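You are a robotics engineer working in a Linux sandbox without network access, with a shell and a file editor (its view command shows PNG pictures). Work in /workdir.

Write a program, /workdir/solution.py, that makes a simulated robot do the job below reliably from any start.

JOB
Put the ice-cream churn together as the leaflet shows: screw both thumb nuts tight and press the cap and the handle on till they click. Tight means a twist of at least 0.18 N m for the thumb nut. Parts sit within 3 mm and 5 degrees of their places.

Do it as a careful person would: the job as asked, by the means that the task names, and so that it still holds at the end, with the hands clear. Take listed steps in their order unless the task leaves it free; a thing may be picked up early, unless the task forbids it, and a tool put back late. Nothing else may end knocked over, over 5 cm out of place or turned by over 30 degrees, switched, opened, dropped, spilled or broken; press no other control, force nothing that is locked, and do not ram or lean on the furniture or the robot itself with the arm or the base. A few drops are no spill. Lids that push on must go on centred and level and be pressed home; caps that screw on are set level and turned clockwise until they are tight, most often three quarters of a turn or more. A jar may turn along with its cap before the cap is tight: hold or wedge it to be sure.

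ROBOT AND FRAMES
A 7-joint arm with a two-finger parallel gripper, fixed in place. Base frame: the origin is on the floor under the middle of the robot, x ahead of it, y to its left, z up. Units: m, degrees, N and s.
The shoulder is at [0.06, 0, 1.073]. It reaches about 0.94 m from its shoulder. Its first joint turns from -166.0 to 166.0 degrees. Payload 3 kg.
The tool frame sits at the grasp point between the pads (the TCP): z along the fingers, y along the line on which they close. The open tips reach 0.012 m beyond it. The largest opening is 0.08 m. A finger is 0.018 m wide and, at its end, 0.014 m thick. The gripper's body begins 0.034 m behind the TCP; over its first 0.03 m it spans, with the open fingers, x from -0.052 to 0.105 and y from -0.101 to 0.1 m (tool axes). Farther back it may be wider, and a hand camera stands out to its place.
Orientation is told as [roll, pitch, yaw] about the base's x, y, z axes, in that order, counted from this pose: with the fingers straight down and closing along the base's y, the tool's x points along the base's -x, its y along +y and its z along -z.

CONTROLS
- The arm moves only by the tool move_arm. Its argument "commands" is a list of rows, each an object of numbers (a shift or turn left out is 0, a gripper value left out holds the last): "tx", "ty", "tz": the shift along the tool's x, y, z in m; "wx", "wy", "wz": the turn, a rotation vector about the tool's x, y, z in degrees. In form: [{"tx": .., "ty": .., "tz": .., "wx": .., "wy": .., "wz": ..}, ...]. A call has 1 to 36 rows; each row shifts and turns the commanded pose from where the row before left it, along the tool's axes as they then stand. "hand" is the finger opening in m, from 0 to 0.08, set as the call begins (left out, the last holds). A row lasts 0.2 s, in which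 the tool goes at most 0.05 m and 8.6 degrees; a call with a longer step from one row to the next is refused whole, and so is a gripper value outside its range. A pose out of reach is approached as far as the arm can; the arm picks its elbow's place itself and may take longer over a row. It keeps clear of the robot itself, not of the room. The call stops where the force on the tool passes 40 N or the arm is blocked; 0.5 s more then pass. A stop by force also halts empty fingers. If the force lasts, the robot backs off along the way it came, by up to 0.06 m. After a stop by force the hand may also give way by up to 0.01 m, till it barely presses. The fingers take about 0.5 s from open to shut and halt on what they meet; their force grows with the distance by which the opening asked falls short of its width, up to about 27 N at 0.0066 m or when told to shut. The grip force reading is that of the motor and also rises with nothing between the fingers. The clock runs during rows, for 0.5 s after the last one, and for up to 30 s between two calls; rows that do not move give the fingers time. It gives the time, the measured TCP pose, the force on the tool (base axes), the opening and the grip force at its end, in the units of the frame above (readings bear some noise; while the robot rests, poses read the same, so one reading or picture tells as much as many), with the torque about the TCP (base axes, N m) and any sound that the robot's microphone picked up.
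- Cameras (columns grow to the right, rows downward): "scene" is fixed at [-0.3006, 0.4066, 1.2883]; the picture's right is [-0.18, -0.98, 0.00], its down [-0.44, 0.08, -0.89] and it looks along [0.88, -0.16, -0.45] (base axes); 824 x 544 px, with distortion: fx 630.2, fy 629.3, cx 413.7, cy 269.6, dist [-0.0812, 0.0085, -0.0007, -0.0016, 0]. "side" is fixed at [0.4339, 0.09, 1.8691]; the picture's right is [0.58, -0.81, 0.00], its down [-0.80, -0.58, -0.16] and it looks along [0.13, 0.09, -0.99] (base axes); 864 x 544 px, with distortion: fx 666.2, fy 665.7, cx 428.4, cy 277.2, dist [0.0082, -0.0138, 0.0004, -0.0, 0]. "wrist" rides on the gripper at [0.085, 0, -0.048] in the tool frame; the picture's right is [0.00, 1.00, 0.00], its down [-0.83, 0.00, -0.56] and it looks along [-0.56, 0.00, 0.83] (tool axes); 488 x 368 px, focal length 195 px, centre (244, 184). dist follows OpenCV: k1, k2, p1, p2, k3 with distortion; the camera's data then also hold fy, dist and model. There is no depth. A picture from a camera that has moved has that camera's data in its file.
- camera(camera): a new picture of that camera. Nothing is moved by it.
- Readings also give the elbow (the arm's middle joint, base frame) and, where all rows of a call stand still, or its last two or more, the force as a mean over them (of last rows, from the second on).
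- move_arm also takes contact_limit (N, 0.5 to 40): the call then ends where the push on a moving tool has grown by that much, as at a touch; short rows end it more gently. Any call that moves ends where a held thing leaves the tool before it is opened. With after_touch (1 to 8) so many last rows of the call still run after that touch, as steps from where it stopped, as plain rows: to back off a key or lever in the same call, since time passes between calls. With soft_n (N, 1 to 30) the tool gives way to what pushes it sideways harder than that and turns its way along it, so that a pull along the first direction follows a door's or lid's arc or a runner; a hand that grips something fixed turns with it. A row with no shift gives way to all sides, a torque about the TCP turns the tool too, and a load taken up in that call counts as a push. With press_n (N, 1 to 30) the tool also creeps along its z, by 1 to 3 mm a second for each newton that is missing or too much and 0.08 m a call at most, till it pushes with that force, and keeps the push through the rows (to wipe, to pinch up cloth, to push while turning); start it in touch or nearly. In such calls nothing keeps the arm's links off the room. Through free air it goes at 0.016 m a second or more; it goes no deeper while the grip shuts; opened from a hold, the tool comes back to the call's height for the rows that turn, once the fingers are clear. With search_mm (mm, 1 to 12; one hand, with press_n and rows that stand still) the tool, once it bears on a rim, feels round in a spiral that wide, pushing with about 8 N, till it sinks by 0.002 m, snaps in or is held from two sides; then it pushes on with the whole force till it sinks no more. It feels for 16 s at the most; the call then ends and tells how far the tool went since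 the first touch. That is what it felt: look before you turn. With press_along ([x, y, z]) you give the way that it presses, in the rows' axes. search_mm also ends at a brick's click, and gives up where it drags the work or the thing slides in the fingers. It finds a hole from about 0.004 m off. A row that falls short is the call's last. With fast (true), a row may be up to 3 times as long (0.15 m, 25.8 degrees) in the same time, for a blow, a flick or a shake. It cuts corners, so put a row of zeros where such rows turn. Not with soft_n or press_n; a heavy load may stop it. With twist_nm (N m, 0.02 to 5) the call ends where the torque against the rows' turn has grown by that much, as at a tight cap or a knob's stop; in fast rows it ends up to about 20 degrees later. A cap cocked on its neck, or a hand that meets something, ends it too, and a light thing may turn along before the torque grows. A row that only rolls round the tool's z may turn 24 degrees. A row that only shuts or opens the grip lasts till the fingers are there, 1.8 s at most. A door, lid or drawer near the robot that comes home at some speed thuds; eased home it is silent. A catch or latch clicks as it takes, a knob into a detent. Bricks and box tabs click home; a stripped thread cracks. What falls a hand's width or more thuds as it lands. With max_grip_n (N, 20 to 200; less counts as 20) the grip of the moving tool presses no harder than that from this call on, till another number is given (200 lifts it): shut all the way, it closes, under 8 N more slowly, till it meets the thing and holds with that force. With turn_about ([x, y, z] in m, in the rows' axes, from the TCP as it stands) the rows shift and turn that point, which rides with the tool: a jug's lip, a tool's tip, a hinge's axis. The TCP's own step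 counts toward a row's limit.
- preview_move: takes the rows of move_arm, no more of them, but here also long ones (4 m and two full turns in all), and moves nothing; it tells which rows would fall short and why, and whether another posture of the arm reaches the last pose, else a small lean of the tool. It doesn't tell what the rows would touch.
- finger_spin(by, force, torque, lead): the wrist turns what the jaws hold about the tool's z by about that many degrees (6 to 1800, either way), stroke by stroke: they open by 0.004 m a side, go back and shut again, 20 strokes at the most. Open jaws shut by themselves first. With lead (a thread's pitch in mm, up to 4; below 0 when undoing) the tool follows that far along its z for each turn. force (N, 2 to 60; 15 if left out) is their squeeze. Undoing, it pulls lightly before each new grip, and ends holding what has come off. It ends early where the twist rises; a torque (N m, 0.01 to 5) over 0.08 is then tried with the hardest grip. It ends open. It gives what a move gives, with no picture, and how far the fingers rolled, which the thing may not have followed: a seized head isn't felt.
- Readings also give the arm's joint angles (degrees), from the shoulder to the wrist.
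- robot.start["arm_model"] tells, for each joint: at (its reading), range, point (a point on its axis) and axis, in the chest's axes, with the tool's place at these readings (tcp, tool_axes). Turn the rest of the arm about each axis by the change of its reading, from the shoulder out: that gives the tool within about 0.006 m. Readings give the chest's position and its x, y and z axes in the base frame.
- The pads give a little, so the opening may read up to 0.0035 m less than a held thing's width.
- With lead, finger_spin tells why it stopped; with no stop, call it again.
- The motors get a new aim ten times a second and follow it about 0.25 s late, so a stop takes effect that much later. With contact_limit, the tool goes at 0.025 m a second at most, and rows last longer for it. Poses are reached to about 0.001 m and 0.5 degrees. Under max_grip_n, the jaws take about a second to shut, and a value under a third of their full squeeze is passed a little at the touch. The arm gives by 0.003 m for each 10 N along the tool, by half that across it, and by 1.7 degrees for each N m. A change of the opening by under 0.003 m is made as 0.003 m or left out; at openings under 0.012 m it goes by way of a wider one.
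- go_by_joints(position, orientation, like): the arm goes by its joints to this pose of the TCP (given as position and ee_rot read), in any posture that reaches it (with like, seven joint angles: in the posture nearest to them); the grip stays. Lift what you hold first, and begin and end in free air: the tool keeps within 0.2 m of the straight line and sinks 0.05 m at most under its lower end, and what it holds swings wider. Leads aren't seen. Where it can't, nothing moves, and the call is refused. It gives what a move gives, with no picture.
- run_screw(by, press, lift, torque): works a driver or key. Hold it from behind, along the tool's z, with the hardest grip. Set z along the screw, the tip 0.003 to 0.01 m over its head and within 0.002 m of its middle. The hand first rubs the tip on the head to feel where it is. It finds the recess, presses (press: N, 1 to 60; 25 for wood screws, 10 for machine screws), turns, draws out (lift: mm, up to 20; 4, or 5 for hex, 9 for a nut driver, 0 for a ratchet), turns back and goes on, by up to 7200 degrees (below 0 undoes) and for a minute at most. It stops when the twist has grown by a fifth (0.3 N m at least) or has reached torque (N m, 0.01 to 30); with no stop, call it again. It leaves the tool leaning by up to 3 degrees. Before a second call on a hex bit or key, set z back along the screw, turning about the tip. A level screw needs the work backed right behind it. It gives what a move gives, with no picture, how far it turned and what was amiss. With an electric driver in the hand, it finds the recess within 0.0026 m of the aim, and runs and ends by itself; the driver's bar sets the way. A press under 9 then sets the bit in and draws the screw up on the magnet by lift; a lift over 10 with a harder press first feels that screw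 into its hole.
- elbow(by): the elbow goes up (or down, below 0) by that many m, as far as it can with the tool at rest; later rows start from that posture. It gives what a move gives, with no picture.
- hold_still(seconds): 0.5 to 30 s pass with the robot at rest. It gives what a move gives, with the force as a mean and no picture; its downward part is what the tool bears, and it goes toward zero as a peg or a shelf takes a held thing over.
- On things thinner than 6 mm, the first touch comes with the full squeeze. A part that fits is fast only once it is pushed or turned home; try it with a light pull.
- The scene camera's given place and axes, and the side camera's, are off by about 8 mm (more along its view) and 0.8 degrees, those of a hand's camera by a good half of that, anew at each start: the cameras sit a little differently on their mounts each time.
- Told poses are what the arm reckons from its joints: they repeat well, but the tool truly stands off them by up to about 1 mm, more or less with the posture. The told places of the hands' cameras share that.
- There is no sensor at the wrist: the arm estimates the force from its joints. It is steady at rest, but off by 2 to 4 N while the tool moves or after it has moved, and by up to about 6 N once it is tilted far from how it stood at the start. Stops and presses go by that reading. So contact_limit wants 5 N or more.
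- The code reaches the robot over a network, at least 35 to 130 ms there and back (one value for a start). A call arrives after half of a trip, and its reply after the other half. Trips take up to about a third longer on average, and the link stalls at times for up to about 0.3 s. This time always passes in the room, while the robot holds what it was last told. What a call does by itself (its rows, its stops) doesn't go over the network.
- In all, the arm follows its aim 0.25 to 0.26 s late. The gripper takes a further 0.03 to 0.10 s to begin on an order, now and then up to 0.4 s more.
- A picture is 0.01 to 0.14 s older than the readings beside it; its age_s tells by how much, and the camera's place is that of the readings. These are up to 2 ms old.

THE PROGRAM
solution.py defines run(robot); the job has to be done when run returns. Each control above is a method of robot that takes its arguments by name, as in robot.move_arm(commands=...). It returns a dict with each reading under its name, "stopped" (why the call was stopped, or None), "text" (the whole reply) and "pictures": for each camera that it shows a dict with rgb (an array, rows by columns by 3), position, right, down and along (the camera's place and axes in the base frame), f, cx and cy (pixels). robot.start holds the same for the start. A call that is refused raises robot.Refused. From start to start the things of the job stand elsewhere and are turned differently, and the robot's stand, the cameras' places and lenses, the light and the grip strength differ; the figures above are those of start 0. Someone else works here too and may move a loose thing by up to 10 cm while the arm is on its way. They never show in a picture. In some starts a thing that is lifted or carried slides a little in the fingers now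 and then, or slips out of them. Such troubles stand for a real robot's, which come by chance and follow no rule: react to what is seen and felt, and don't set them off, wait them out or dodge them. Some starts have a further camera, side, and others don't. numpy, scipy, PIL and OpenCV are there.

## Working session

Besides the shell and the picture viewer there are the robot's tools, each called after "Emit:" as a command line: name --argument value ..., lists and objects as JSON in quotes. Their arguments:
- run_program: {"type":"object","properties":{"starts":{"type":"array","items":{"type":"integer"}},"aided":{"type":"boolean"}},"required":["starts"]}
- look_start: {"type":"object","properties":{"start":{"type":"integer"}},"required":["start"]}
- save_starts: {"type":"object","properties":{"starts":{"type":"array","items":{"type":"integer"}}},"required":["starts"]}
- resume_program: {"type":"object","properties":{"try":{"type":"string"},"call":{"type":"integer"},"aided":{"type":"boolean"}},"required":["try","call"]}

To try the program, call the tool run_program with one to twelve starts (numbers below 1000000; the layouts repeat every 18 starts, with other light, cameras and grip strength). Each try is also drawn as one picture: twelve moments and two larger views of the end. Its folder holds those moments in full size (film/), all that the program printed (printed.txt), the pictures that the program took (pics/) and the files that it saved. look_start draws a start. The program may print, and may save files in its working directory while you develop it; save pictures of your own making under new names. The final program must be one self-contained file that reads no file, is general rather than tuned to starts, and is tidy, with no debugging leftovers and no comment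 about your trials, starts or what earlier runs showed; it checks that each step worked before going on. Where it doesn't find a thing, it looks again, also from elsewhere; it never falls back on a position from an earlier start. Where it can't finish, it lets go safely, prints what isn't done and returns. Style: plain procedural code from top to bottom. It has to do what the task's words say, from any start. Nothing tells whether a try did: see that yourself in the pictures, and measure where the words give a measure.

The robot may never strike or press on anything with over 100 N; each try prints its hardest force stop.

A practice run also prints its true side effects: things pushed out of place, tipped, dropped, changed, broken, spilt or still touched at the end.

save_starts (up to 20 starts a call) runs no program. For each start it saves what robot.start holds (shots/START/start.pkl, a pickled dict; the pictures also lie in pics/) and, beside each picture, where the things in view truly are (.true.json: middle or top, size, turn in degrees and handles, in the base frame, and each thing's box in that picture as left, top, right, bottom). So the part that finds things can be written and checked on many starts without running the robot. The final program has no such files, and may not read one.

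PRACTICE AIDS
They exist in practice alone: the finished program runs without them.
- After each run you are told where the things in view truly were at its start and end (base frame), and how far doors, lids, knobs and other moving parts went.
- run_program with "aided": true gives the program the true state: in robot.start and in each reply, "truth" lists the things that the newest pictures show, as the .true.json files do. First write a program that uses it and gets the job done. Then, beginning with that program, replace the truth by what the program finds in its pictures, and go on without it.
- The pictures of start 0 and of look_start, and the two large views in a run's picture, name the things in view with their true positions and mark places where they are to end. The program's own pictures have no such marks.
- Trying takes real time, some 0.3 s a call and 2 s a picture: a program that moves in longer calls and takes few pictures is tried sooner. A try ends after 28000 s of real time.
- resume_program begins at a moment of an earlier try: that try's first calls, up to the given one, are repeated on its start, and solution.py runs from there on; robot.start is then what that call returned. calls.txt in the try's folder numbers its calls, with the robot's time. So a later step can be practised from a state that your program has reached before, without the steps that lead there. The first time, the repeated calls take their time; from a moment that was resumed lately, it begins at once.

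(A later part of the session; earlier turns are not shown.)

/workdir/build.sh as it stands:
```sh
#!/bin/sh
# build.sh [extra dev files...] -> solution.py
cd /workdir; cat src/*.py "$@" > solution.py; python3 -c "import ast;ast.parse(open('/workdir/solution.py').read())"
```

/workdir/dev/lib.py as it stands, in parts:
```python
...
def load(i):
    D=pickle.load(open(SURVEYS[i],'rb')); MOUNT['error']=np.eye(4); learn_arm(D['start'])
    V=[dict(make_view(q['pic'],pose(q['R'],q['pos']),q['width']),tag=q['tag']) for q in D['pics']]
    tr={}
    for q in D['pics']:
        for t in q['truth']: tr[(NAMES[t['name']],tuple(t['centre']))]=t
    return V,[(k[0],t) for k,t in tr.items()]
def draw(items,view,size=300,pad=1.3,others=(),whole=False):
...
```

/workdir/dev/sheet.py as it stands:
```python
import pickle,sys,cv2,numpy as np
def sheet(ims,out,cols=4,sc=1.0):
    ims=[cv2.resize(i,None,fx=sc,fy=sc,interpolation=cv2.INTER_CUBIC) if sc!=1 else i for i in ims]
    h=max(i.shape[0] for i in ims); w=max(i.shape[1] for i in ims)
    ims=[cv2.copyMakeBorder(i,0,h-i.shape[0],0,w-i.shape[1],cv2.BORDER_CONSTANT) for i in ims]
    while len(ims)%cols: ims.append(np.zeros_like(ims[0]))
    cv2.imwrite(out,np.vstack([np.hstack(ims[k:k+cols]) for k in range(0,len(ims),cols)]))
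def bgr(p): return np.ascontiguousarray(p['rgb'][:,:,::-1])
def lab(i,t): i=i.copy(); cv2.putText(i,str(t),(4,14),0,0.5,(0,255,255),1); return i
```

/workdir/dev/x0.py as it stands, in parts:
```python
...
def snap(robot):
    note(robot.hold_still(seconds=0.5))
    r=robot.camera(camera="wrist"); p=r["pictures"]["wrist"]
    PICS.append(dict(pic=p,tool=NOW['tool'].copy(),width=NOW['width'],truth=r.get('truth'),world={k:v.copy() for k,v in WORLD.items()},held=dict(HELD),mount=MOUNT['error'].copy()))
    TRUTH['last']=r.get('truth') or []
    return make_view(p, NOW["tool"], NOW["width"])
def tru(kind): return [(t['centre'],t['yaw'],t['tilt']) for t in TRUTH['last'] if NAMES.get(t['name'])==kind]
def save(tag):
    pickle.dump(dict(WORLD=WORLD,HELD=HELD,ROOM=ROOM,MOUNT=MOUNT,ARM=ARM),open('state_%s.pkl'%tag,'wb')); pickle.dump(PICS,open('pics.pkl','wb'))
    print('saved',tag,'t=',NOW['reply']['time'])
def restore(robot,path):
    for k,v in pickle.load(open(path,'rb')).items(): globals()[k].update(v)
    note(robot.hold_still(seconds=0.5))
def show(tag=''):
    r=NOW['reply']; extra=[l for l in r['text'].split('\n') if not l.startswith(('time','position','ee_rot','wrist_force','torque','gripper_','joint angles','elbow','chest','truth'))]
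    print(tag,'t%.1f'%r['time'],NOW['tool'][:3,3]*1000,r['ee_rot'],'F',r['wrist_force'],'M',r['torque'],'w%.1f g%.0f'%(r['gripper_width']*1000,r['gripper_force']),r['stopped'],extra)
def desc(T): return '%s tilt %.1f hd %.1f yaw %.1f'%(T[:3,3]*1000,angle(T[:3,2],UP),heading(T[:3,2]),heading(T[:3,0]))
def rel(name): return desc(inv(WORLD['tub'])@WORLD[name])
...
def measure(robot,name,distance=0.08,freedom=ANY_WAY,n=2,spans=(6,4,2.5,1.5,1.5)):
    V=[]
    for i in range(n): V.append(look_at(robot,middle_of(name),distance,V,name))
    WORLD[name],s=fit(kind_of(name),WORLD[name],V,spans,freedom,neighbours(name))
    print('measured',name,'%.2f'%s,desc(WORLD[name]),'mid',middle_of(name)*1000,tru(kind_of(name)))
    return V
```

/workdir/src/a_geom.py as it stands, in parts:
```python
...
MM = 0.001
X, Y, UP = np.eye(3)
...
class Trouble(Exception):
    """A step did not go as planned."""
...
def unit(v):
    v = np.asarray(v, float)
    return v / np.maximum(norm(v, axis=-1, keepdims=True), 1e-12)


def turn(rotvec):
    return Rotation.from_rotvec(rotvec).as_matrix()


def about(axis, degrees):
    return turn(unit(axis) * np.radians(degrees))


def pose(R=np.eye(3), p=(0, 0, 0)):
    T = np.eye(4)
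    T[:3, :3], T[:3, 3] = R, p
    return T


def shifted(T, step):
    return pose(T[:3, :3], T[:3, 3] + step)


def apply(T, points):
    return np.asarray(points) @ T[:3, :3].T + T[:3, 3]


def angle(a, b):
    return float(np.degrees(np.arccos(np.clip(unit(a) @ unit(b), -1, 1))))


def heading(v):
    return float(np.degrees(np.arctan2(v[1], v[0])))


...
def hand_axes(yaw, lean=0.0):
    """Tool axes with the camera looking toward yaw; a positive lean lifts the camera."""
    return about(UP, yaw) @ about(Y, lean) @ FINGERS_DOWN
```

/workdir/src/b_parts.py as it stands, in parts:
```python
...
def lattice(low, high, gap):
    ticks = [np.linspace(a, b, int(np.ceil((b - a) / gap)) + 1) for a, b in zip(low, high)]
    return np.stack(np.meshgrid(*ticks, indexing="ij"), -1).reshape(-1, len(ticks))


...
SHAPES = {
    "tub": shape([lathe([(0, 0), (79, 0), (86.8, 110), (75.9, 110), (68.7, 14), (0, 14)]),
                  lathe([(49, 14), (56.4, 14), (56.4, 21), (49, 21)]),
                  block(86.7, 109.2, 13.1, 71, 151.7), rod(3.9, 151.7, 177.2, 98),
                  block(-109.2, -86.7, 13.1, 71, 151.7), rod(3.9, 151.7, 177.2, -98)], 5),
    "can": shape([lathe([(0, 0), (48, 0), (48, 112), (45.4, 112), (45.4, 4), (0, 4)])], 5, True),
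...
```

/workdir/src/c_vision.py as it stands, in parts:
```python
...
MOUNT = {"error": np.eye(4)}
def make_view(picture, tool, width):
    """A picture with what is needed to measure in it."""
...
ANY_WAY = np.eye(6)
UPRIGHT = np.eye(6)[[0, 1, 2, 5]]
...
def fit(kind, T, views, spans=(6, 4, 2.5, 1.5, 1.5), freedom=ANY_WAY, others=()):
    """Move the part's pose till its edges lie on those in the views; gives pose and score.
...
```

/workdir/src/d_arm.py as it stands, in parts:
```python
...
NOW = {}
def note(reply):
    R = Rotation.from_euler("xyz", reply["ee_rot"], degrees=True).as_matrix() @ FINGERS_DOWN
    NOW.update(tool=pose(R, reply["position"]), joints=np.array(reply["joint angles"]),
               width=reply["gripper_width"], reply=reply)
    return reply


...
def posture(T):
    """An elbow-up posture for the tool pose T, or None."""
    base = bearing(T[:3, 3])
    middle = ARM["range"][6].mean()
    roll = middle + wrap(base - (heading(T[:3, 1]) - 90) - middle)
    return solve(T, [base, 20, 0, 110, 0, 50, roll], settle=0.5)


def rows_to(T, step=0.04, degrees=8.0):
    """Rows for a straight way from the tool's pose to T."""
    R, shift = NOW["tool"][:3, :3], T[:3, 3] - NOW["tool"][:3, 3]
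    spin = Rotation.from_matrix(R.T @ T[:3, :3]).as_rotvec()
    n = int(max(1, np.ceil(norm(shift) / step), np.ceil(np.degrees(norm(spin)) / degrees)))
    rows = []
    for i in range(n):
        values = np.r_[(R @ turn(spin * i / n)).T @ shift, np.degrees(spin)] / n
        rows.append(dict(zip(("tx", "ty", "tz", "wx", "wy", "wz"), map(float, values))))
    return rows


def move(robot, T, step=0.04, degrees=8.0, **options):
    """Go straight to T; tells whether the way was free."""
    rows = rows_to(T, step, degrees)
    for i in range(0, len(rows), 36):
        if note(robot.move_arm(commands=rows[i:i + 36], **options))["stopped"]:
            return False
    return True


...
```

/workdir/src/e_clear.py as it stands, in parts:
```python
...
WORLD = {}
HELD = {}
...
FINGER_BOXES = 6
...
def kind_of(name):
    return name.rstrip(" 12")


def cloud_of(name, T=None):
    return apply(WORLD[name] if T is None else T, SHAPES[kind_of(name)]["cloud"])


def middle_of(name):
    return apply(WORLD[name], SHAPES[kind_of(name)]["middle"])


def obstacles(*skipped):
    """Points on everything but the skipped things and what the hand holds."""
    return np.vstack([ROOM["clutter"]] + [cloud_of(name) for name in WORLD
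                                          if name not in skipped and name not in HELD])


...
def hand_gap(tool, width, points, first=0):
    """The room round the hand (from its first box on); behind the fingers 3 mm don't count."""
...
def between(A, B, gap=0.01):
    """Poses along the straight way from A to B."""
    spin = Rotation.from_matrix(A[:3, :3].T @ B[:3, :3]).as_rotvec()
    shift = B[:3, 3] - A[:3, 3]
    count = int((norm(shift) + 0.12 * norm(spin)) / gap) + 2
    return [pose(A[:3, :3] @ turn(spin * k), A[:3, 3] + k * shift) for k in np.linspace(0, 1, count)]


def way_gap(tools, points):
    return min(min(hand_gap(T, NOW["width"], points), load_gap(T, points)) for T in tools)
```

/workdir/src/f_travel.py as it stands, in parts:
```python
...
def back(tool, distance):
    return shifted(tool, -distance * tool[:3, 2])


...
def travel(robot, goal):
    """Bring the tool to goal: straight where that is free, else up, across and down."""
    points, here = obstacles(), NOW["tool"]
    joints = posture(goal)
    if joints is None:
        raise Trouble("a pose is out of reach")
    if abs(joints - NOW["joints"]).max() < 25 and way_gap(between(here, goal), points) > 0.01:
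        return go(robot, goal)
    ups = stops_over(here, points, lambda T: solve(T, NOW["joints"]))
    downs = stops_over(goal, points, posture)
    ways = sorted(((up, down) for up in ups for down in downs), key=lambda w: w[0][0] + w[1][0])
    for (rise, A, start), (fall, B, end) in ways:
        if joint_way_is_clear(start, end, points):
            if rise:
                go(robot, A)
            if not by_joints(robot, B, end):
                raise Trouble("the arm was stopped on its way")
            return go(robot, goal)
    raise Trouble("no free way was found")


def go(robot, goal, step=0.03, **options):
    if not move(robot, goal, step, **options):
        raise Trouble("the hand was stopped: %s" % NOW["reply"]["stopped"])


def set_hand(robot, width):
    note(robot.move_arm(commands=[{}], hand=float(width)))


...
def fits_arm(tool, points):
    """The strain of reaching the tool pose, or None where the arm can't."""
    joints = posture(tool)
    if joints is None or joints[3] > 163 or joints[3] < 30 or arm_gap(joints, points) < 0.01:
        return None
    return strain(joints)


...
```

```bash
cd /workdir && cat >> dev/x0.py <<'EOF'
def xpick(robot,name,G,width,lift=0.04):
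    set_hand(robot,width); travel(robot,back(G,0.05)); print('gap %.1f'%(1000*hand_gap(G,width,obstacles())))
    go(robot,back(G,0.02),0.005,contact_limit=8); go(robot,G,0.002,contact_limit=8); show('down'); print(' err',(NOW['tool'][:3,3]-G[:3,3])*1000)
    note(robot.move_arm(commands=[{}],hand=0.0)); show('shut')
    HELD[name]=inv(NOW['tool'])@WORLD[name]; HELD[name][1,3]+=(inv(G)@NOW['tool'])[1,3]
    go(robot,shifted(G,UP*lift),0.005); v=snap(robot); show('lifted'); inhand(name,v)
def inhand(name,v,others=()):
    E=NOW['tool']@HELD[name]; T,s=fit(kind_of(name),E,[v],(3,2,1.5,1.5),others=others)
    print(' in hand %.2f'%s,'d(tool)',(apply(inv(NOW['tool'])@T,SHAPES[kind_of(name)]['middle'])-apply(HELD[name],SHAPES[kind_of(name)]['middle']))*1000,'rot',np.degrees(Rotation.from_matrix(T[:3,:3]@E[:3,:3].T).as_rotvec())@NOW['tool'][:3,:3],'mid',apply(T,SHAPES[kind_of(name)]['middle'])*1000,tru(kind_of(name)))
def xlower(robot,name,goal,above,beyond=0.003,limit=6):
    hand=goal@inv(HELD[name])
    travel(robot,shifted(hand,UP*(above+0.04))); go(robot,shifted(hand,UP*above),0.005); v=snap(robot); show('hover'); print(' err',(NOW['tool'][:3,3]-hand[:3,3]-UP*above)*1000); inhand(name,v)
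    ok=move(robot,shifted(hand,-UP*beyond),0.001,contact_limit=limit); show('lowered'); print(' left',(NOW['tool'][:3,3]-hand[:3,3])*1000); v=snap(robot); inhand(name,v)
    return hand
def xrelease(robot,name,width):
    WORLD[name]=NOW['tool']@HELD.pop(name); set_hand(robot,width); show('open'); go(robot,back(NOW['tool'],0.06),0.01); set_hand(robot,0.08)
EOF
cat > dev/x2.py <<'EOF'
def run(robot):
    restore(robot,'/workdir/runs/008_start7/state_d.pkl')
    measure(robot,'tub',0.17,UPRIGHT); measure(robot,'can',0.13,UPRIGHT); WORLD['can']=pose(np.eye(3),WORLD['can'][:3,3])
    measure(robot,'dasher',0.16,ANY_WAY)
    G=WORLD['dasher']@pose(hand_axes(90),[0,0,0.167])
    xpick(robot,'dasher',G,0.025); 
    c=WORLD['can'][:3,3]
    goal=pose(WORLD['tub'][:3,:3],c+UP*0.004)
    travel(robot,shifted(goal@inv(HELD['dasher']),UP*0.16))
    xlower(robot,'dasher',goal,0.02,0.005)
    xrelease(robot,'dasher',0.025)
    measure(robot,'dasher',0.16,ANY_WAY); print(rel('dasher'),rel('can'))
    save('e')
    measure(robot,'lid',0.08,ANY_WAY)
    L=pose(np.eye(3),WORLD['lid'][:3,3]); WORLD['lid']=L
    G=L@pose(hand_axes(45,40),[0,0,0.028])
    xpick(robot,'lid',G,0.05)
    tip=apply(WORLD['dasher'],[0,0,0.17])
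    goal=pose(np.eye(3),[tip[0],tip[1],c[2]+0.104])
    xlower(robot,'lid',goal,0.09,0.005)
    save('f')
    xrelease(robot,'lid',0.05)
    measure(robot,'lid',0.12,ANY_WAY);measure(robot,'tub',0.17,UPRIGHT); print(rel('lid'))
    save('g')
EOF
./build.sh dev/x0.py dev/x2.py
```

```text
(no output)
```

Emit:
resume_program --try "008_start7" --call 69 --aided true

```text
start 7: the program crashed; ended at 235 s after 72 calls; force stops 0; side effects: churn lid is still touched; picture: runs/009_start7/film.png
truly, at the start (base frame, m): churn tub middle [0.562, 0.396, 0.829], turned -54.0 degrees; churn can middle [0.465, 0.214, 0.796], turned 94.0 degrees; churn dasher middle [0.345, 0.633, 0.843], turned -48.0 degrees; can lid middle [0.261, 0.423, 0.764], turned -113.0 degrees; churn bridge middle [0.846, 0.244, 0.753], turned 21.0 degrees; white bush middle [0.778, 0.106, 0.76], turned -45.0 degrees; red crank middle [0.585, 0.141, 0.765], turned 46.0 degrees; thumb nut middle [0.686, 0.266, 0.758], turned -165.0 degrees; thumb nut middle [0.766, 0.309, 0.748], turned -67.0 degrees; shaft cap middle [0.764, -0.002, 0.748], turned 79.0 degrees; crank handle middle [0.694, 0.029, 0.762], turned 27.0 degrees; dasher board middle [0.32, 0.55, 0.752], turned -48.0 degrees
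truly, at the end (base frame, m): churn tub middle [0.565, 0.397, 0.829], turned -54.0 degrees; churn can middle [0.564, 0.398, 0.81], turned -119.0 degrees; churn dasher middle [0.565, 0.398, 0.851], turned -54.0 degrees; can lid middle [0.26, 0.423, 0.805], turned -113.0 degrees; churn bridge middle [0.846, 0.244, 0.753], turned 21.0 degrees; white bush middle [0.778, 0.106, 0.76], turned -45.0 degrees; red crank middle [0.585, 0.141, 0.765], turned 46.0 degrees; thumb nut middle [0.686, 0.266, 0.758], turned -165.0 degrees; thumb nut middle [0.766, 0.309, 0.748], turned -67.0 degrees; shaft cap middle [0.764, -0.002, 0.748], turned 79.0 degrees; crank handle middle [0.694, 0.029, 0.762], turned 27.0 degrees; dasher board middle [0.32, 0.55, 0.752], turned -48.0 degrees
as asked; the commanded pose now lies on the row's line, as far along as the tool got ["joints allow a turn about the tool's z of: [150.0, -240.0]", "stopped in row 26: the force on the tool changed by as much as was asked; the commanded pose now lies on the row's line, as far along as the tool got"]
 left [-0.2  -1.27 -0.56]
 in hand 0.50 d(tool) [-1.16  0.38 -0.14] rot [ 0.1   0.32 -0.16] mid [565.1  400.09 851.42] [([0.564, 0.398, 0.851], -54.0, 0)]
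open t197.0 [564.  399.1 927.3] [-0.4, -0.1, 36.1] F [1.0, 1.6, 0.2] M [-0.09, 0.15, -0.03] w24.7 g0 None ['mean force: [1.03, 1.61, 0.25]', "joints allow a turn about the tool's z of: [150.0, -240.0]"]
measured dasher 0.49 [564.95 399.   759.22] tilt 0.3 hd -128.5 yaw -53.2 mid [564.62 398.6  851.72] [([0.565, 0.398, 0.851], -54.0, 0)]
[-0.21  0.95 18.15] tilt 0.3 hd -75.0 yaw 0.4 [-1.81  1.13 14.27] tilt 0.0 hd 0.0 yaw 53.6
saved e t= 208.4
measured lid 0.63 [260.84 424.75 751.57] tilt 0.1 hd -153.4 yaw -115.0 mid [260.8  424.71 766.07] [([0.261, 0.423, 0.764], -113.0, 0)]
gap 1.0
down t229.5 [261.1 425.7 779.5] [0.1, 40.1, 45.2] F [-0.9, -0.2, 0.6] M [0.1, 0.1, 0.04] w49.9 g0 None ["joints allow a turn about the tool's z of: [140.0, -260.0]"]
 err [ 0.26  0.95 -0.07]
shut t231.0 [261.1 425.  779.5] [0.2, 40.0, 45.3] F [-0.4, 0.5, 1.3] M [0.05, 0.11, 0.06] w31.5 g28 None ['mean force: [-0.55, 0.22, 1.07]', "joints allow a turn about the tool's z of: [140.0, -260.0]"]
lifted t234.5 [260.5 424.8 820.2] [0.2, 40.0, 45.3] F [0.3, -0.8, -0.2] M [0.12, 0.19, -0.09] w31.5 g28 None ['mean force: [0.34, -0.88, -0.35]']
 in hand 0.61 d(tool) [-0.07  0.44  0.45] rot [-0.91 -0.05  1.  ] mid [259.78 424.68 806.38] [([0.26, 0.423, 0.805], -113.0, 0)]
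Traceback (most recent call last):
  File "solution.py", line 804, in run
    xlower(robot,'lid',goal,0.09,0.005)
    ~~~~~~^^^^^^^^^^^^^^^^^^^^^^^^^^^^^
  File "solution.py", line 780, in xlower
    travel(robot,shifted(hand,UP*(above+0.04))); go(robot,shifted(hand,UP*above),0.005); v=snap(robot); show('hover'); print(' err',(NOW['tool'][:3,3]-hand[:3,3]-UP*above)*1000); inhand(name,v)
    ~~~~~~^^^^^^^^^^^^^^^^^^^^^^^^^^^^^^^^^^^^^
  File "solution.py", line 646, in travel
    raise Trouble("a pose is out of reach")
<run_path>.Trouble: a pose is out of reach
```

```bash
cd /workdir && sed -i "s/'joint angles','elbow','chest','truth'/'joint angles','elbow','chest','truth','joints allow','stopped in','mean f'/; s/r\['stopped'\],extra/(r['stopped'] or '')[:60],extra/" dev/x0.py && head -16 runs/009_start7/printed.txt | cut -c1-330; tail -32 runs/009_start7/calls.txt | tr '\n' ';'
```

```text
measured tub 0.57 [564.3  398.27 741.07] tilt 0.0 hd 0.0 yaw -53.6 mid [564.3  398.27 829.67] [([0.565, 0.397, 0.829], -54.0, 0)]
measured can 0.64 [564.14 400.4  755.34] tilt 0.9 hd -103.3 yaw 116.9 mid [563.91 399.54 811.34] [([0.564, 0.398, 0.81], -119.0, 0)]
measured dasher 0.54 [344.17 634.38 751.08] tilt 0.1 hd -172.7 yaw -47.6 mid [343.98 634.36 843.58] [([0.345, 0.633, 0.843], -48.0, 0)]
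gap 6.6
down t173.0 [343.8 634.2 917.9] [-0.3, 0.1, 42.4] F [-0.4, 0.7, 1.0] M [-0.07, 0.04, 0.09] w25.2 g0 None ["joints allow a turn about the tool's z of: [120.0, -260.0]"]
 err [-0.02 -0.14 -0.18]
shut t174.0 [343.7 634.4 919.6] [-0.3, 0.0, 42.4] F [0.7, 0.6, 4.3] M [-0.04, 0.14, 0.02] w7.8 g29 None ['mean force: [0.12, 0.61, 3.32]', "joints allow a turn about the tool's z of: [120.0, -260.0]"]
lifted t177.3 [343.5 634.2 956.1] [-0.3, 0.1, 42.4] F [-0.5, 1.1, -0.8] M [-0.03, 0.0, -0.1] w7.8 g29 None ['mean force: [-0.53, 1.02, -0.72]']
 in hand 0.54 d(tool) [-0.13  0.06 -0.47] rot [ 0.15  0.13 -0.45] mid [343.64 634.3  880.56] [([0.344, 0.633, 0.879], -48.0, 0)]
hover t188.7 [564.2 399.5 948.3] [0.0, 0.3, 36.6] F [-0.5, 1.3, -0.6] M [-0.08, 0.0, -0.08] w7.8 g29 None ['mean force: [-0.46, 1.34, -0.61]']
 err [ 0.1  -0.87  0.44]
 in hand 0.51 d(tool) [-0.54 -0.12 -0.73] rot [ 0.2  -0.28 -0.17] mid [564.35 399.84 873.02] [([0.564, 0.399, 0.872], -53.0, 0)]
lowered t194.7 [563.9 399.1 927.3] [-0.4, -0.1, 36.1] F [0.9, 1.6, 0.6] M [-0.12, 0.2, -0.04] w7.8 g29 stopped in row 26: the force on the tool changed by as much as was asked; the commanded pose now lies on the row's line, as far along as the tool got ["joints allow a turn about the tool's z of: [150.0, -240.0]", "stopped in ro
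 left [-0.2  -1.27 -0.56]
 in hand 0.50 d(tool) [-1.16  0.38 -0.14] rot [ 0.1   0.32 -0.16] mid [565.1  400.09 851.42] [([0.564, 0.398, 0.851], -54.0, 0)]
open t197.0 [564.  399.1 927.3] [-0.4, -0.1, 36.1] F [1.0, 1.6, 0.2] M [-0.09, 0.15, -0.03] w24.7 g0 None ['mean force: [1.03, 1.61, 0.25]', "joints allow a turn about the tool's z of: [150.0, -240.0]"]
110 188.7 s hold_still;111 188.8 s camera;112 194.7 s move_arm;113 195.8 s hold_still;114 195.9 s camera;115 197.0 s move_arm;116 198.8 s move_arm;117 200.0 s move_arm;118 200.8 s move_arm;119 202.0 s hold_still;120 202.1 s camera;121 206.5 s go_by_joints;122 207.3 s move_arm;123 208.4 s hold_still;124 208.5 s camera;125 211.7 s go_by_joints;126 213.1 s move_arm;127 214.2 s hold_still;128 214.3 s camera;129 218.4 s go_by_joints;130 219.2 s move_arm;131 220.3 s hold_still;132 220.4 s camera;133 221.6 s move_arm;134 224.0 s go_by_joints;135 224.8 s move_arm;136 226.9 s move_arm;137 229.5 s move_arm;138 231.0 s move_arm;139 233.4 s move_arm;140 234.5 s hold_still;141 234.7 s camera;
```

```bash
cd /workdir/dev && cat > t_ik.py <<'EOF'
from lib import *
S=pickle.load(open('/workdir/runs/009_start7/state_e.pkl','rb'))
for k,v in S.items(): globals()[k].update(v)
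for z in (0.89,0.95,1.02,1.1):
  for lean in (0,20,40,60):
    print(z,lean,posture(pose(hand_axes(45,lean),[0.565,0.398,z])))
EOF
python3 t_ik.py
```

```text
0.89 0 [ 38.25  28.92   0.   106.02  -0.01  45.06  -6.76]
0.89 20 [38.97 40.1  -0.15 84.05 -2.08 75.75 -5.31]
0.89 40 [ 39.62  61.89  -0.11  46.73  -3.68 111.21  -5.58]
0.89 60 None
0.95 0 [ 38.25  23.64   0.   104.55  -0.01  51.81  -6.76]
0.95 20 [38.98 36.01 -0.13 81.75 -2.05 82.14 -5.51]
0.95 40 [ 39.68  60.13  -0.12  41.15  -3.86 118.54  -6.06]
0.95 60 None
1.02 0 [ 38.25  18.94   0.   100.72  -0.01  60.35  -6.76]
1.02 20 [39.   32.94 -0.11 76.36 -2.04 90.6  -5.78]
1.02 40 None
1.02 60 None
1.1 0 [38.25 15.77  0.   93.35 -0.01 70.88 -6.76]
1.1 20 [ 39.03  32.41  -0.08  65.52  -2.08 101.96  -6.13]
1.1 40 None
1.1 60 None
```

```bash
cd /workdir && cat > dev/x2.py <<'EOF'
def run(robot):
    restore(robot,'/workdir/runs/009_start7/state_e.pkl')
    c=WORLD['can'][:3,3]
    measure(robot,'lid',0.08,ANY_WAY)
    L=pose(np.eye(3),WORLD['lid'][:3,3]); WORLD['lid']=L
    G=L@pose(hand_axes(130,40),[0,0,0.028])
    xpick(robot,'lid',G,0.05)
    tip=apply(WORLD['dasher'],[0,0,0.17])
    goal=pose(np.eye(3),[tip[0],tip[1],c[2]+0.104])
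    xlower(robot,'lid',goal,0.09,0.005)
    save('f')
    xrelease(robot,'lid',0.05)
    measure(robot,'lid',0.12,ANY_WAY);measure(robot,'tub',0.17,UPRIGHT); print(rel('lid'))
    save('g')
EOF
./build.sh dev/x0.py dev/x2.py
cat > dev/pv.py <<'EOF'
# pv.py run idx... : show the program's own pictures with the believed poses drawn in
from lib import *
import glob
run=glob.glob('/workdir/runs/%s*'%sys.argv[1])[0]
P=pickle.load(open(run+'/pics.pkl','rb')); print(len(P))
plain='-p' in sys.argv; idx=[int(a) for a in sys.argv[2:] if a!='-p'] or range(len(P))
ims=[]
for i in idx:
    q=P[i]; MOUNT['error']=q['mount']; v=make_view(q['pic'],q['tool'],q['width'])
    W=dict(q['world']); W.update({k:q['tool']@g for k,g in q['held'].items()})
    items=[(kind_of(k),T) for k,T in W.items()]
    ims.append(lab(draw([] if plain else items,v,others=items,whole=2 if len(idx)<=4 else 1),i))
sheet(ims,'/workdir/v/t.png',2 if len(idx)<=4 else 4)
EOF
```

```text
(no output)
```

Emit:
resume_program --try "009_start7" --call 124 --aided true

```text
start 7: the program ran to its end; ended at 292 s after 47 calls; force stops 0; side effects: none; picture: runs/010_start7/film.png
truly, at the start (base frame, m): churn tub middle [0.562, 0.396, 0.829], turned -54.0 degrees; churn can middle [0.465, 0.214, 0.796], turned 94.0 degrees; churn dasher middle [0.345, 0.633, 0.843], turned -48.0 degrees; can lid middle [0.261, 0.423, 0.764], turned -113.0 degrees; churn bridge middle [0.846, 0.244, 0.753], turned 21.0 degrees; white bush middle [0.778, 0.106, 0.76], turned -45.0 degrees; red crank middle [0.585, 0.141, 0.765], turned 46.0 degrees; thumb nut middle [0.686, 0.266, 0.758], turned -165.0 degrees; thumb nut middle [0.766, 0.309, 0.748], turned -67.0 degrees; shaft cap middle [0.764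, -0.002, 0.748], turned 79.0 degrees; crank handle middle [0.694, 0.029, 0.762], turned 27.0 degrees; dasher board middle [0.32, 0.55, 0.752], turned -48.0 degrees
truly, at the end (base frame, m): churn tub middle [0.565, 0.397, 0.829], turned -54.0 degrees; churn can middle [0.565, 0.397, 0.81], turned -119.0 degrees; churn dasher middle [0.567, 0.395, 0.851], turned -53.0 degrees; can lid middle [0.567, 0.394, 0.876], turned -113.0 degrees; churn bridge middle [0.846, 0.244, 0.753], turned 21.0 degrees; white bush middle [0.778, 0.106, 0.76], turned -45.0 degrees; red crank middle [0.585, 0.141, 0.765], turned 46.0 degrees; thumb nut middle [0.686, 0.266, 0.758], turned -165.0 degrees; thumb nut middle [0.766, 0.309, 0.748], turned -67.0 degrees; shaft cap middle [0.764, -0.002, 0.748], turned 79.0 degrees; crank handle middle [0.694, 0.029, 0.762], turned 27.0 degrees; leaflet middle [0.767, 0.607, 0.873], turned -31.0 degrees; crank board middle [0.707, 0.134, 0.75], turned -45.0 degrees; dasher board middle [0.32, 0.55, 0.752], turned -48.0 degrees
measured lid 0.62 [260.85 424.62 751.58] tilt 0.1 hd 118.1 yaw -102.9 mid [260.83 424.63 766.08] [([0.261, 0.423, 0.764], -113.0, 0)]
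gap 1.0
down t230.2 [260.1 424.7 779.7] [0.1, 39.9, 130.0] F [-0.1, -0.4, 0.1] M [0.15, 0.14, 0.18] w49.9 g0  []
 err [-0.75  0.08  0.12]
shut t231.7 [260.1 424.8 779.7] [0.0, 39.9, 129.9] F [-0.3, -0.2, 0.1] M [0.12, 0.1, 0.18] w31.2 g29  []
lifted t235.1 [261.2 424.6 819.3] [0.5, 40.2, 130.3] F [1.1, -0.2, -2.0] M [0.15, 0.06, -0.01] w31.2 g29  []
 in hand 0.57 d(tool) [-0.58 -0.03  0.19] rot [-3.89  0.74  5.02] mid [261.4  424.28 805.17] [([0.262, 0.423, 0.804], -113.0, 0)]
hover t243.9 [564.8 398.  977.4] [0.0, 39.8, 129.9] F [0.1, -0.1, -0.5] M [0.17, 0.28, 0.25] w31.2 g29  []
 err [ 0.84 -0.73 -0.06]
 in hand 0.57 d(tool) [-0.46 -0.3   0.13] rot [ 2.19  0.38 -1.97] mid [565.25 397.95 963.39] [([0.566, 0.397, 0.962], -113.0, 0)]
lowered t263.3 [567.7 394.7 894.7] [-0.1, 40.0, 129.8] F [-0.5, 0.6, -0.5] M [0.15, 0.11, 0.07] w31.2 g29 stopped in row 15: the force on the tool changed by as much  []
 left [ 3.74 -4.03  7.24]
 in hand 0.68 d(tool) [-0.64 -0.25 -0.2 ] rot [ 0.75 -2.13 -1.13] mid [568.04 394.96 880.82] [([0.568, 0.394, 0.879], -113.0, 2)]
saved f t= 264.4
open t265.6 [567.5 394.4 895.1] [-0.1, 40.0, 129.9] F [-0.9, 0.7, -1.2] M [0.05, 0.01, 0.06] w50.2 g0  []
measured lid 0.66 [566.47 396.26 863.65] tilt 4.9 hd -53.2 yaw 30.6 mid [567.23 395.27 878.09] [([0.567, 0.394, 0.876], -113.0, 5)]
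measured tub 0.54 [564.4  398.49 741.27] tilt 0.0 hd 0.0 yaw -53.6 mid [564.4  398.49 829.87] [([0.565, 0.397, 0.829], -54.0, 0)]
[  3.02   0.34 122.37] tilt 4.9 hd 0.5 yaw 84.2
saved g t= 291.4
```

```bash
cd /workdir && python3 - <<'EOF'
import re
s=open('src/d_arm.py').read()
a=s.index('def rows_to'); b=s.index('def move(')
s=s[:a]+'''def rows_to(T, step=0.04, degrees=8.0):
    """Rows for a straight way from the tool's pose to T; each makes up for the last's rounding."""
    start = reached = NOW["tool"]
    spin = Rotation.from_matrix(start[:3, :3].T @ T[:3, :3]).as_rotvec()
    shift = T[:3, 3] - start[:3, 3]
    count = int(max(1, np.ceil(norm(shift) / step), np.ceil(np.degrees(norm(spin)) / degrees)))
    rows = []
    for k in np.arange(1, count + 1) / count:
        rest = inv(reached) @ pose(start[:3, :3] @ turn(spin * k), start[:3, 3] + shift * k)
        t = rest[:3, 3].round(4)
        w = Rotation.from_matrix(rest[:3, :3]).as_rotvec(degrees=True).round(1)
        reached = reached @ pose(turn(np.radians(w)), t)
        rows.append(dict(zip(("tx", "ty", "tz", "wx", "wy", "wz"), [*t.tolist(), *w.tolist()])))
    return rows


'''+s[b:]
open('src/d_arm.py','w').write(s)
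EOF
./build.sh dev/x0.py dev/x2.py
```

```text
(no output)
```

Emit:
resume_program --try "009_start7" --call 124 --aided true

```text
start 7: the program ran to its end; ended at 299 s after 47 calls; force stops 0; side effects: none; picture: runs/011_start7/film.png
truly, at the start (base frame, m): churn tub middle [0.562, 0.396, 0.829], turned -54.0 degrees; churn can middle [0.465, 0.214, 0.796], turned 94.0 degrees; churn dasher middle [0.345, 0.633, 0.843], turned -48.0 degrees; can lid middle [0.261, 0.423, 0.764], turned -113.0 degrees; churn bridge middle [0.846, 0.244, 0.753], turned 21.0 degrees; white bush middle [0.778, 0.106, 0.76], turned -45.0 degrees; red crank middle [0.585, 0.141, 0.765], turned 46.0 degrees; thumb nut middle [0.686, 0.266, 0.758], turned -165.0 degrees; thumb nut middle [0.766, 0.309, 0.748], turned -67.0 degrees; shaft cap middle [0.764, -0.002, 0.748], turned 79.0 degrees; crank handle middle [0.694, 0.029, 0.762], turned 27.0 degrees; dasher board middle [0.32, 0.55, 0.752], turned -48.0 degrees
truly, at the end (base frame, m): churn tub middle [0.565, 0.397, 0.829], turned -54.0 degrees; churn can middle [0.564, 0.398, 0.81], turned -119.0 degrees; churn dasher middle [0.565, 0.398, 0.851], turned -54.0 degrees; can lid middle [0.565, 0.398, 0.872], turned -113.0 degrees; churn bridge middle [0.846, 0.244, 0.753], turned 21.0 degrees; white bush middle [0.778, 0.106, 0.76], turned -45.0 degrees; red crank middle [0.585, 0.141, 0.765], turned 46.0 degrees; thumb nut middle [0.686, 0.266, 0.758], turned -165.0 degrees; thumb nut middle [0.766, 0.309, 0.748], turned -67.0 degrees; shaft cap middle [0.764, -0.002, 0.748], turned 79.0 degrees; crank handle middle [0.694, 0.029, 0.762], turned 27.0 degrees; leaflet middle [0.767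, 0.607, 0.873], turned -31.0 degrees; crank board middle [0.707, 0.134, 0.75], turned -45.0 degrees; dasher board middle [0.32, 0.55, 0.752], turned -48.0 degrees
measured lid 0.63 [260.65 424.59 751.45] tilt 0.1 hd 170.5 yaw -101.3 mid [260.64 424.57 765.95] [([0.261, 0.423, 0.764], -113.0, 0)]
gap 1.0
down t230.3 [260.9 425.4 779.4] [0.0, 40.1, 129.9] F [-0.6, 0.8, 0.5] M [0.06, 0.03, 0.16] w49.9 g0  []
 err [ 0.25  0.81 -0.05]
shut t231.8 [260.9 425.  779.2] [-0.1, 40.1, 129.9] F [-1.3, 0.6, 0.3] M [0.07, -0.06, 0.15] w31.2 g29  []
lifted t235.3 [260.3 424.4 819.6] [-0.1, 40.1, 129.9] F [0.4, 0.1, -1.6] M [0.21, 0.06, 0.0] w31.2 g29  []
 in hand 0.56 d(tool) [-1.25 -0.09 -0.25] rot [-7.83  0.7   9.48] mid [259.77 425.19 805.74] [([0.261, 0.423, 0.805], -113.0, 0)]
hover t244.2 [564.3 398.7 977.4] [0.2, 40.0, 130.2] F [1.3, -0.6, -0.6] M [0.22, 0.32, 0.23] w31.2 g29  []
 err [0.05 0.32 0.31]
 in hand 0.57 d(tool) [-0.65  0.22 -0.6 ] rot [ 2.75  0.22 -2.85] mid [563.62 399.1  964.2 ] [([0.564, 0.398, 0.963], -113.0, 0)]
lowered t265.1 [564.6 398.3 887.4] [-0.2, 40.3, 130.0] F [0.8, 0.5, 1.4] M [0.13, 0.23, 0.1] w31.2 g29 stopped in row 22: the force on the tool changed by as much  []
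 left [ 0.35 -0.08  0.31]
 in hand 0.63 d(tool) [-0.61  0.02 -0.48] rot [-2.53  0.15  2.75] mid [564.24 398.84 874.13] [([0.565, 0.397, 0.873], -113.0, 0)]
saved f t= 266.2
open t267.4 [564.6 398.3 887.3] [-0.2, 40.3, 130.0] F [0.9, 0.6, 0.6] M [0.14, 0.21, 0.09] w50.2 g0  []
measured lid 0.66 [564.19 398.41 860.1 ] tilt 0.3 hd -121.6 yaw 20.1 mid [564.18 398.36 874.6 ] [([0.565, 0.398, 0.872], -113.0, 0)]
measured tub 0.55 [564.38 398.39 740.87] tilt 0.0 hd 0.0 yaw -53.7 mid [564.38 398.39 829.47] [([0.565, 0.397, 0.829], -54.0, 0)]
[ -0.12  -0.14 119.23] tilt 0.3 hd -67.9 yaw 73.7
saved g t= 298.8
```

```bash
cd /workdir
cat > dev/x2.py <<'EOF'
def run(robot):
    restore(robot,'/workdir/runs/011_start7/state_g.pkl')
    measure(robot,'bridge',0.13,ANY_WAY)
    G=WORLD['bridge']@pose(hand_axes(180,20),[-0.028,0,0.0155])
    xpick(robot,'bridge',G,0.055)
    goal=WORLD['tub']@pose(p=[0,0,0.1517])
    xlower(robot,'bridge',goal,0.06,0.003)
    save('h')
    xrelease(robot,'bridge',0.05)
    measure(robot,'bridge',0.13,ANY_WAY);measure(robot,'tub',0.17,UPRIGHT); print(rel('bridge'))
    save('i')
    n=[n for n in ('nut 1','nut 2') if WORLD[n][0,3]<0.72][0]
    measure(robot,n,0.06,ANY_WAY); WORLD[n]=pose(np.eye(3),WORLD[n][:3,3])
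    G=WORLD[n]@pose(hand_axes(30),[0,0,0.0145])
    xpick(robot,n,G,0.045)
    goal=pose(np.eye(3),apply(WORLD['tub'],[0.098,0,0.1637]))
    xlower(robot,n,goal,0.022,0.0)
    save('j')
    for i in range(3):
        note(robot.finger_spin(by=720,force=15,torque=0.25,lead=1.25)); show('spin'); print(NOW['reply']['text'][-600:]); snap(robot); print(tru('nut'),tru('tub'))
    save('k')
EOF
./build.sh dev/x0.py dev/x2.py; tail -1 runs/011_start7/calls.txt
```

```text
171 298.9 s camera
```

Emit:
resume_program --try "011_start7" --call 171 --aided true

```text
start 7: the program crashed; ended at 396 s after 57 calls; force stops 1, the hardest at 50 N; side effects: churn bridge is still touched; picture: runs/012_start7/film.png
truly, at the start (base frame, m): churn tub middle [0.562, 0.396, 0.829], turned -54.0 degrees; churn can middle [0.465, 0.214, 0.796], turned 94.0 degrees; churn dasher middle [0.345, 0.633, 0.843], turned -48.0 degrees; can lid middle [0.261, 0.423, 0.764], turned -113.0 degrees; churn bridge middle [0.846, 0.244, 0.753], turned 21.0 degrees; white bush middle [0.778, 0.106, 0.76], turned -45.0 degrees; red crank middle [0.585, 0.141, 0.765], turned 46.0 degrees; thumb nut middle [0.686, 0.266, 0.758], turned -165.0 degrees; thumb nut middle [0.766, 0.309, 0.748], turned -67.0 degrees; shaft cap middle [0.764, -0.002, 0.748], turned 79.0 degrees; crank handle middle [0.694, 0.029, 0.762], turned 27.0 degrees; dasher board middle [0.32, 0.55, 0.752], turned -48.0 degrees
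truly, at the end (base frame, m): churn tub middle [0.565, 0.397, 0.829], turned -53.0 degrees; churn can middle [0.564, 0.398, 0.81], turned -118.0 degrees; churn dasher middle [0.564, 0.397, 0.851], turned -53.0 degrees; can lid middle [0.564, 0.398, 0.872], turned -113.0 degrees; churn bridge middle [0.564, 0.398, 0.898], turned -53.0 degrees; white bush middle [0.778, 0.106, 0.76], turned -45.0 degrees; red crank middle [0.585, 0.141, 0.765], turned 46.0 degrees; thumb nut middle [0.686, 0.266, 0.758], turned -165.0 degrees; thumb nut middle [0.766, 0.309, 0.748], turned -67.0 degrees; shaft cap middle [0.764, -0.002, 0.748], turned 79.0 degrees; crank handle middle [0.694, 0.029, 0.762], turned 27.0 degrees; crank board middle [0.707, 0.134, 0.75], turned -45.0 degrees; leaflet middle [0.767, 0.607, 0.873], turned -31.0 degrees
err [ 0.06  0.29 -0.15]
shut t324.6 [820.2 235.  766. ] [1.1, 16.9, -157.7] F [-0.6, 1.6, -0.1] M [-0.09, 0.02, 0.0] w37.7 g30  []
lifted t328.0 [819.5 235.1 805.8] [1.6, 16.5, -158.1] F [-1.1, 0.6, -2.8] M [0.12, 0.02, -0.01] w37.7 g29  []
 in hand 0.68 d(tool) [-0.57 -0.26  0.08] rot [-1.31  0.55 -0.46] mid [844.18 244.44 794.28] [([0.845, 0.244, 0.793], 21.0, 4)]
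hover t337.2 [548.5 420.9 967.7] [-0.3, 20.1, 126.3] F [0.7, 0.6, -2.1] M [0.1, 0.14, -0.05] w37.7 g30  []
 err [ 0.45  0.31 -0.45]
 in hand 0.73 d(tool) [-0.47  0.07 -0.11] rot [-0.38  0.04 -0.23] mid [564.33 398.92 958.07] [([0.565, 0.398, 0.957], -54.0, 0)]
lowered t351.2 [547.8 420.2 909.3] [-0.2, 20.2, 126.8] F [1.2, 0.8, -1.8] M [0.07, 0.03, -0.04] w37.7 g29 stopped in row 27: the force on the tool changed by as much  []
 left [-0.25 -0.39  1.15]
 in hand 0.65 d(tool) [-0.15  0.14 -0.26] rot [-0.09  0.08 -0.09] mid [563.92 398.32 900.02] [([0.565, 0.397, 0.898], -54.0, 0)]
saved h t= 352.3
open t353.5 [547.9 420.4 909.6] [-0.3, 20.1, 126.8] F [1.0, 0.6, 0.1] M [0.14, 0.03, -0.02] w49.9 g0  []
measured bridge 0.62 [564.3  398.05 893.13] tilt 0.1 hd -163.9 yaw -53.4 mid [564.28 398.05 899.13] [([0.565, 0.397, 0.898], -54.0, 0)]
measured tub 0.52 [564.48 398.55 741.2 ] tilt 0.0 hd 0.0 yaw -53.6 mid [564.48 398.55 829.8 ] [([0.565, 0.397, 0.829], -54.0, 0)]
[  0.29  -0.45 151.93] tilt 0.1 hd -110.4 yaw 0.2
saved i t= 378.6
measured nut 1 0.72 [686.07 266.67 751.65] tilt 0.1 hd 173.5 yaw -171.4 mid [686.02 266.67 759.65] [([0.686, 0.266, 0.758], -165.0, 0), ([0.766, 0.309, 0.748], -67.0, 0)]
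Traceback (most recent call last):
  File "solution.py", line 803, in run
    xpick(robot,n,G,0.045)
    ~~~~~^^^^^^^^^^^^^^^^^
  File "solution.py", line 774, in xpick
    set_hand(robot,width); travel(robot,back(G,0.05)); print('gap %.1f'%(1000*hand_gap(G,width,obstacles())))
                           ~~~~~~^^^^^^^^^^^^^^^^^^^^
  File "solution.py", line 662, in travel
    return go(robot, goal)
  File "solution.py", line 668, in go
    raise Trouble("the hand was stopped: %s" % NOW["reply"]["stopped"])
<run_path>.Trouble: the hand was stopped: stopped in row 5: the force on the tool passed its limit at 50 N (the readings are from after the stop); the commanded pose is now the measured one
```

```bash
cd /workdir && python3 - <<'EOF'
s=open('src/f_travel.py').read()
s=s.replace('''    if joints is None:
        raise Trouble("a pose is out of reach")
''','''    if joints is None or way_gap([goal], points) < 2 * MM:
        raise Trouble("a pose is out of reach")
''')
open('src/f_travel.py','w').write(s)
EOF
cat > src/h_plan.py <<'EOF'


# ---------------------------------------------------------------- choosing how to hold a part

# kind: (width between the pads, spots to take it by, rolls round its axis, steepest grip), mm and degrees
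GRIPS = {
    "can": (3, [(0, 46.7, 104)], (0, 180), 40),
    "dasher": (7.8, [(0, 0, 167)], (0, 90, 180, 270), 60),
    "lid": (31.8, [(0, 0, 22)], (0,), 60),
    "bridge": (37.6, [(x, 0, 7) for x in (-20, 20, -35, 35, -50, 50)], (0, 180), 40),
    "nut": (27.6, [(0, 0, 10.7)], (0,), 0),
    "bush": (28, [(0, 0, 16)], (0,), 45),
    "crank": (23.6, [(0, 0, 11)], (0, 180), 45),
    "cap": (19.2, [(0, 0, 8)], (0,), 75),
    "handle": (26, [(0, 0, 35)], (0,), 75),
}
APPROACH = 0.05
LEAST_GAP = 1.2 * MM


def levelled(T):
    """A round part's pose, spun so that its y axis is level."""
    y = np.cross(UP, T[:3, 2]) if angle(T[:3, 2], UP) % 180 > 0.01 else Y
    return pose(np.c_[np.cross(unit(y), T[:3, 2]), unit(y), T[:3, 2]], T[:3, 3])


def spun(T, degrees):
    return T @ pose(about(UP, degrees))


def grip_options(name, steepest):
    """(cost, spin, shape of the grip, tool pose in the spun part's frame), cheapest first."""
    kind, T = kind_of(name), WORLD[name]
    spots, rolls = GRIPS[kind][1:3]
    options = []
    for spin in range(0, 360, 15) if SHAPES[kind]["round"] else (0,):
        R = spun(T, spin)[:3, :3]
        for roll in rolls:
            for slant in range(-steepest, steepest + 1, 5):
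                axes = hand_axes(roll, slant)
                sideways, lean = abs(angle(R @ axes[:, 1], UP) - 90), angle(R @ axes[:, 2], -UP)
                if sideways > 25 or lean > 56:
                    continue
                for spot in spots:
                    for dx, dz in lattice([-6, 0], [6, 9], 3):
                        cost = (abs(slant) / 15 + (lean / 40) ** 2 + sideways / 15 + abs(spot[0]) / 40
                                + (dx ** 2 + (dz - 3) ** 2) / 40)
                        grip = pose(axes, (spot - axes @ [dx, 0, dz]) * MM)
                        options.append((cost, spin, (roll, slant, spot, dx, dz), grip))
    return sorted(options, key=lambda option: option[0])


def near(points, centre, reach=0.33):
    return points[norm(points - centre, axis=1) < reach]


def opening_cost(tool, width, own, points):
    """The widest opening with which the hand gets in and out at the tool pose: (cost, opening)."""
    for cost, play in ((0, 16), (0.4, 10), (1.5, 6)):
        opening = (width + play) * MM
        gap = hand_gap(tool, opening, points)
        if gap > LEAST_GAP:
            way = between(tool, back(tool, APPROACH))
            if all(hand_gap(T, opening, np.vstack([points, own])) > LEAST_GAP for T in way):
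                return cost + max(0, 3 - gap / MM) / 3, opening
    return None


def best_hold(tools, width, own, points, far, rise):
    """The easiest of the tool poses for taking or leaving a part: (cost, tool, opening) or None."""
    best = None
    for tool in tools:
        room = opening_cost(tool, width, own, points)
        if room is None:
            continue
        ends = [tool, back(tool, APPROACH), shifted(tool, rise * UP)]
        efforts = [fits_arm(T, far) for T in ends]
        if None in efforts or any(hand_gap(T, width * MM, points) < LEAST_GAP
                                  for T in between(tool, ends[2], 0.015)):
            continue
        cost = room[0] + max(efforts) + 3 * max(0, 1 - hand_gap(tool, room[1], points, FINGER_BOXES) / 0.015)
        if best is None or cost < best[0]:
            best = cost, tool, room[1]
    return best


def plan_move(name, goals, rise, steepest):
    """How to take the part and leave it at one of the goal poses: the two holds, or None."""
    kind = kind_of(name)
    if SHAPES[kind]["round"]:
        WORLD[name] = levelled(WORLD[name])
    width, far = GRIPS[kind][0], obstacles(name)
    here, there = near(far, middle_of(name)), near(far, goals[0][:3, 3])
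    own, own_there = cloud_of(name), cloud_of(name, goals[0])
    leaving, best, least = {}, None, np.inf
    for cost, spin, form, grip in grip_options(name, steepest):
        if cost + 0.3 >= least:
            break
        if form in leaving and (leaving[form] is None or cost + leaving[form][0] >= least):
            continue
        take = best_hold([spun(WORLD[name], spin) @ grip], width, own, here, far, 0.04)
        if take is None:
            continue
        if form not in leaving:
            leaving[form] = best_hold([goal @ grip for goal in goals], width, own_there, there, far, rise)
        if leaving[form] is not None and cost + take[0] + leaving[form][0] < least:
            least = cost + take[0] + leaving[form][0]
            best = take[1:], leaving[form][1:], inv(grip)
    return best
EOF
cat > dev/t_plan.py <<'EOF'
from lib import *
S=pickle.load(open('/workdir/runs/012_start7/state_i.pkl','rb'))
for k,v in S.items(): globals()[k].update(v)
def desc(T): return '%s ztilt %.0f yaw %.0f camz %.2f'%(T[:3,3]*1000,angle(-T[:3,2],UP),heading(T[:3,1])-90,T[2,0])
B=WORLD['tub']
for name,p,rise in (('nut 1',[.098,0,.1637],.03),('nut 2',[-.098,0,.1637],.03),('bush',[0,0,.1533],.06),('crank',[0,0,.175],.04),('cap',[0,0,.194],.02),('handle',[.061,0,.185],.03)):
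    g=B@pose(p=p); goals=[spun(g,a) for a in range(0,360,30)] if name!='crank' else [g]
    if name=='handle': WORLD[name]=pose(about(UP,27)@about(Y,86),[0.694,0.029,0.762])@pose(p=-SHAPES['handle']['middle'])
    t0=time.time(); r=plan_move(name,goals,rise,GRIPS[kind_of(name)][3])
    print(name,'%.1fs'%(time.time()-t0),r and (desc(r[0][0]),r[0][1],desc(r[1][0]),r[1][1],r[2][:3,3]*1000))
    WORLD[name]=g
EOF
cd dev && python3 t_plan.py
```

```text
nut 1 3.9s None
nut 2 10.3s None
bush 60.6s ('[777.82 105.33 776.29] ztilt 30 yaw 75 camz 0.50', 0.044, '[564.9  397.99 921.29] ztilt 30 yaw -234 camz 0.50', 0.044, array([-14.  ,   0.  ,  22.86]))
crank 0.1s ('[564.58 119.85 764.2 ] ztilt 0 yaw 46 camz 0.00', 0.0396, '[564.48 398.55 930.2 ] ztilt 0 yaw -54 camz 0.00', 0.0396, array([-0.,  0., 14.]))
cap 0.6s ('[763.99  -2.04 753.5 ] ztilt 0 yaw -225 camz 0.00', 0.0352, '[564.48 398.55 949.2 ] ztilt 0 yaw -54 camz 0.00', 0.0352, array([-0.,  0., 14.]))
handle 2.0s ('[704.73  34.47 767.03] ztilt 31 yaw 27 camz 0.52', 0.042, '[603.17 346.1  960.46] ztilt 55 yaw -234 camz -0.82', 0.042, array([25.67,  0.  , 23.08]))
```

```bash
cd /workdir/dev && cat > t_dbg.py <<'EOF'
from lib import *
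S=pickle.load(open('/workdir/runs/012_start7/state_i.pkl','rb'))
for k,v in S.items(): globals()[k].update(v)
print({k:v[:3,3] for k,v in WORLD.items()})
name='nut 1'; far=obstacles(name); own=cloud_of(name)
for a in range(0,360,30):
    T=WORLD[name]@pose(hand_axes(a),[0,0,.0137]); print(a,hand_gap(T,.044,far),opening_cost(T,27.6,own,far),fits_arm(T,far))
g=WORLD['tub']@pose(p=[.098,0,.1637])
for a in range(0,360,30):
    T=g@pose(hand_axes(a),[0,0,.0137]); print(a,hand_gap(T,.044,far),opening_cost(T,27.6,own,far),fits_arm(T,far))
EOF
python3 t_dbg.py
```

```text
{'tub': array([0.56, 0.4 , 0.74]), 'can': array([0.56, 0.4 , 0.76]), 'dasher': array([0.56, 0.4 , 0.76]), 'lid': array([0.56, 0.4 , 0.86]), 'bridge': array([0.56, 0.4 , 0.89]), 'bush': array([0.78, 0.11, 0.75]), 'crank': array([0.56, 0.12, 0.75]), 'nut 1': array([0.69, 0.27, 0.75]), 'nut 2': array([0.77, 0.31, 0.74]), 'cap': array([ 0.76, -0.  ,  0.74]), 'handle': array([0.69, 0.03, 0.74]), 'narrow board': array([0.32, 0.55, 0.74]), 'wide board': array([0.71, 0.13, 0.74])}
0 -0.003 None None
30 -0.003 None None
60 -0.003 None None
90 -0.003 None None
120 -0.003 None None
150 -0.003 None None
180 -0.003 None None
210 -0.003 None None
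240 -0.003 None None
270 0.0020999999999999908 (np.float64(0.3000000000000031), 0.0436) None
300 0.0020999999999999908 (np.float64(0.3000000000000031), 0.0436) None
330 0.0020999999999999908 (np.float64(0.3000000000000031), 0.0436) None
0 0.0033450776287441177 (0.0, 0.0436) 0.0
30 0.001366430492078529 (np.float64(0.5445231693071569), 0.0436) 0.0
60 0.0013694287939227771 (np.float64(0.5435237353590743), 0.0436) 0.0
90 0.001398229889456603 (np.float64(0.5339233701811323), 0.0436) 0.0
120 0.0013454423791685703 (np.float64(0.5515192069438098), 0.0436) 0.0
150 0.0013454423791685703 (np.float64(0.5515192069438098), 0.0436) 0.0
180 0.0033450776287440175 (0.0, 0.0436) 0.0
210 0.001366430492078529 (np.float64(0.5445231693071569), 0.0436) 0.0
240 0.0013694287939227771 (np.float64(0.5435237353590743), 0.0436) 0.0
270 0.001398229889456603 (np.float64(0.5339233701811323), 0.0436) 0.0
300 0.0013454423791685703 (np.float64(0.5515192069438098), 0.0436) None
330 0.0013454423791685703 (np.float64(0.5515192069438098), 0.0436) 0.7
```

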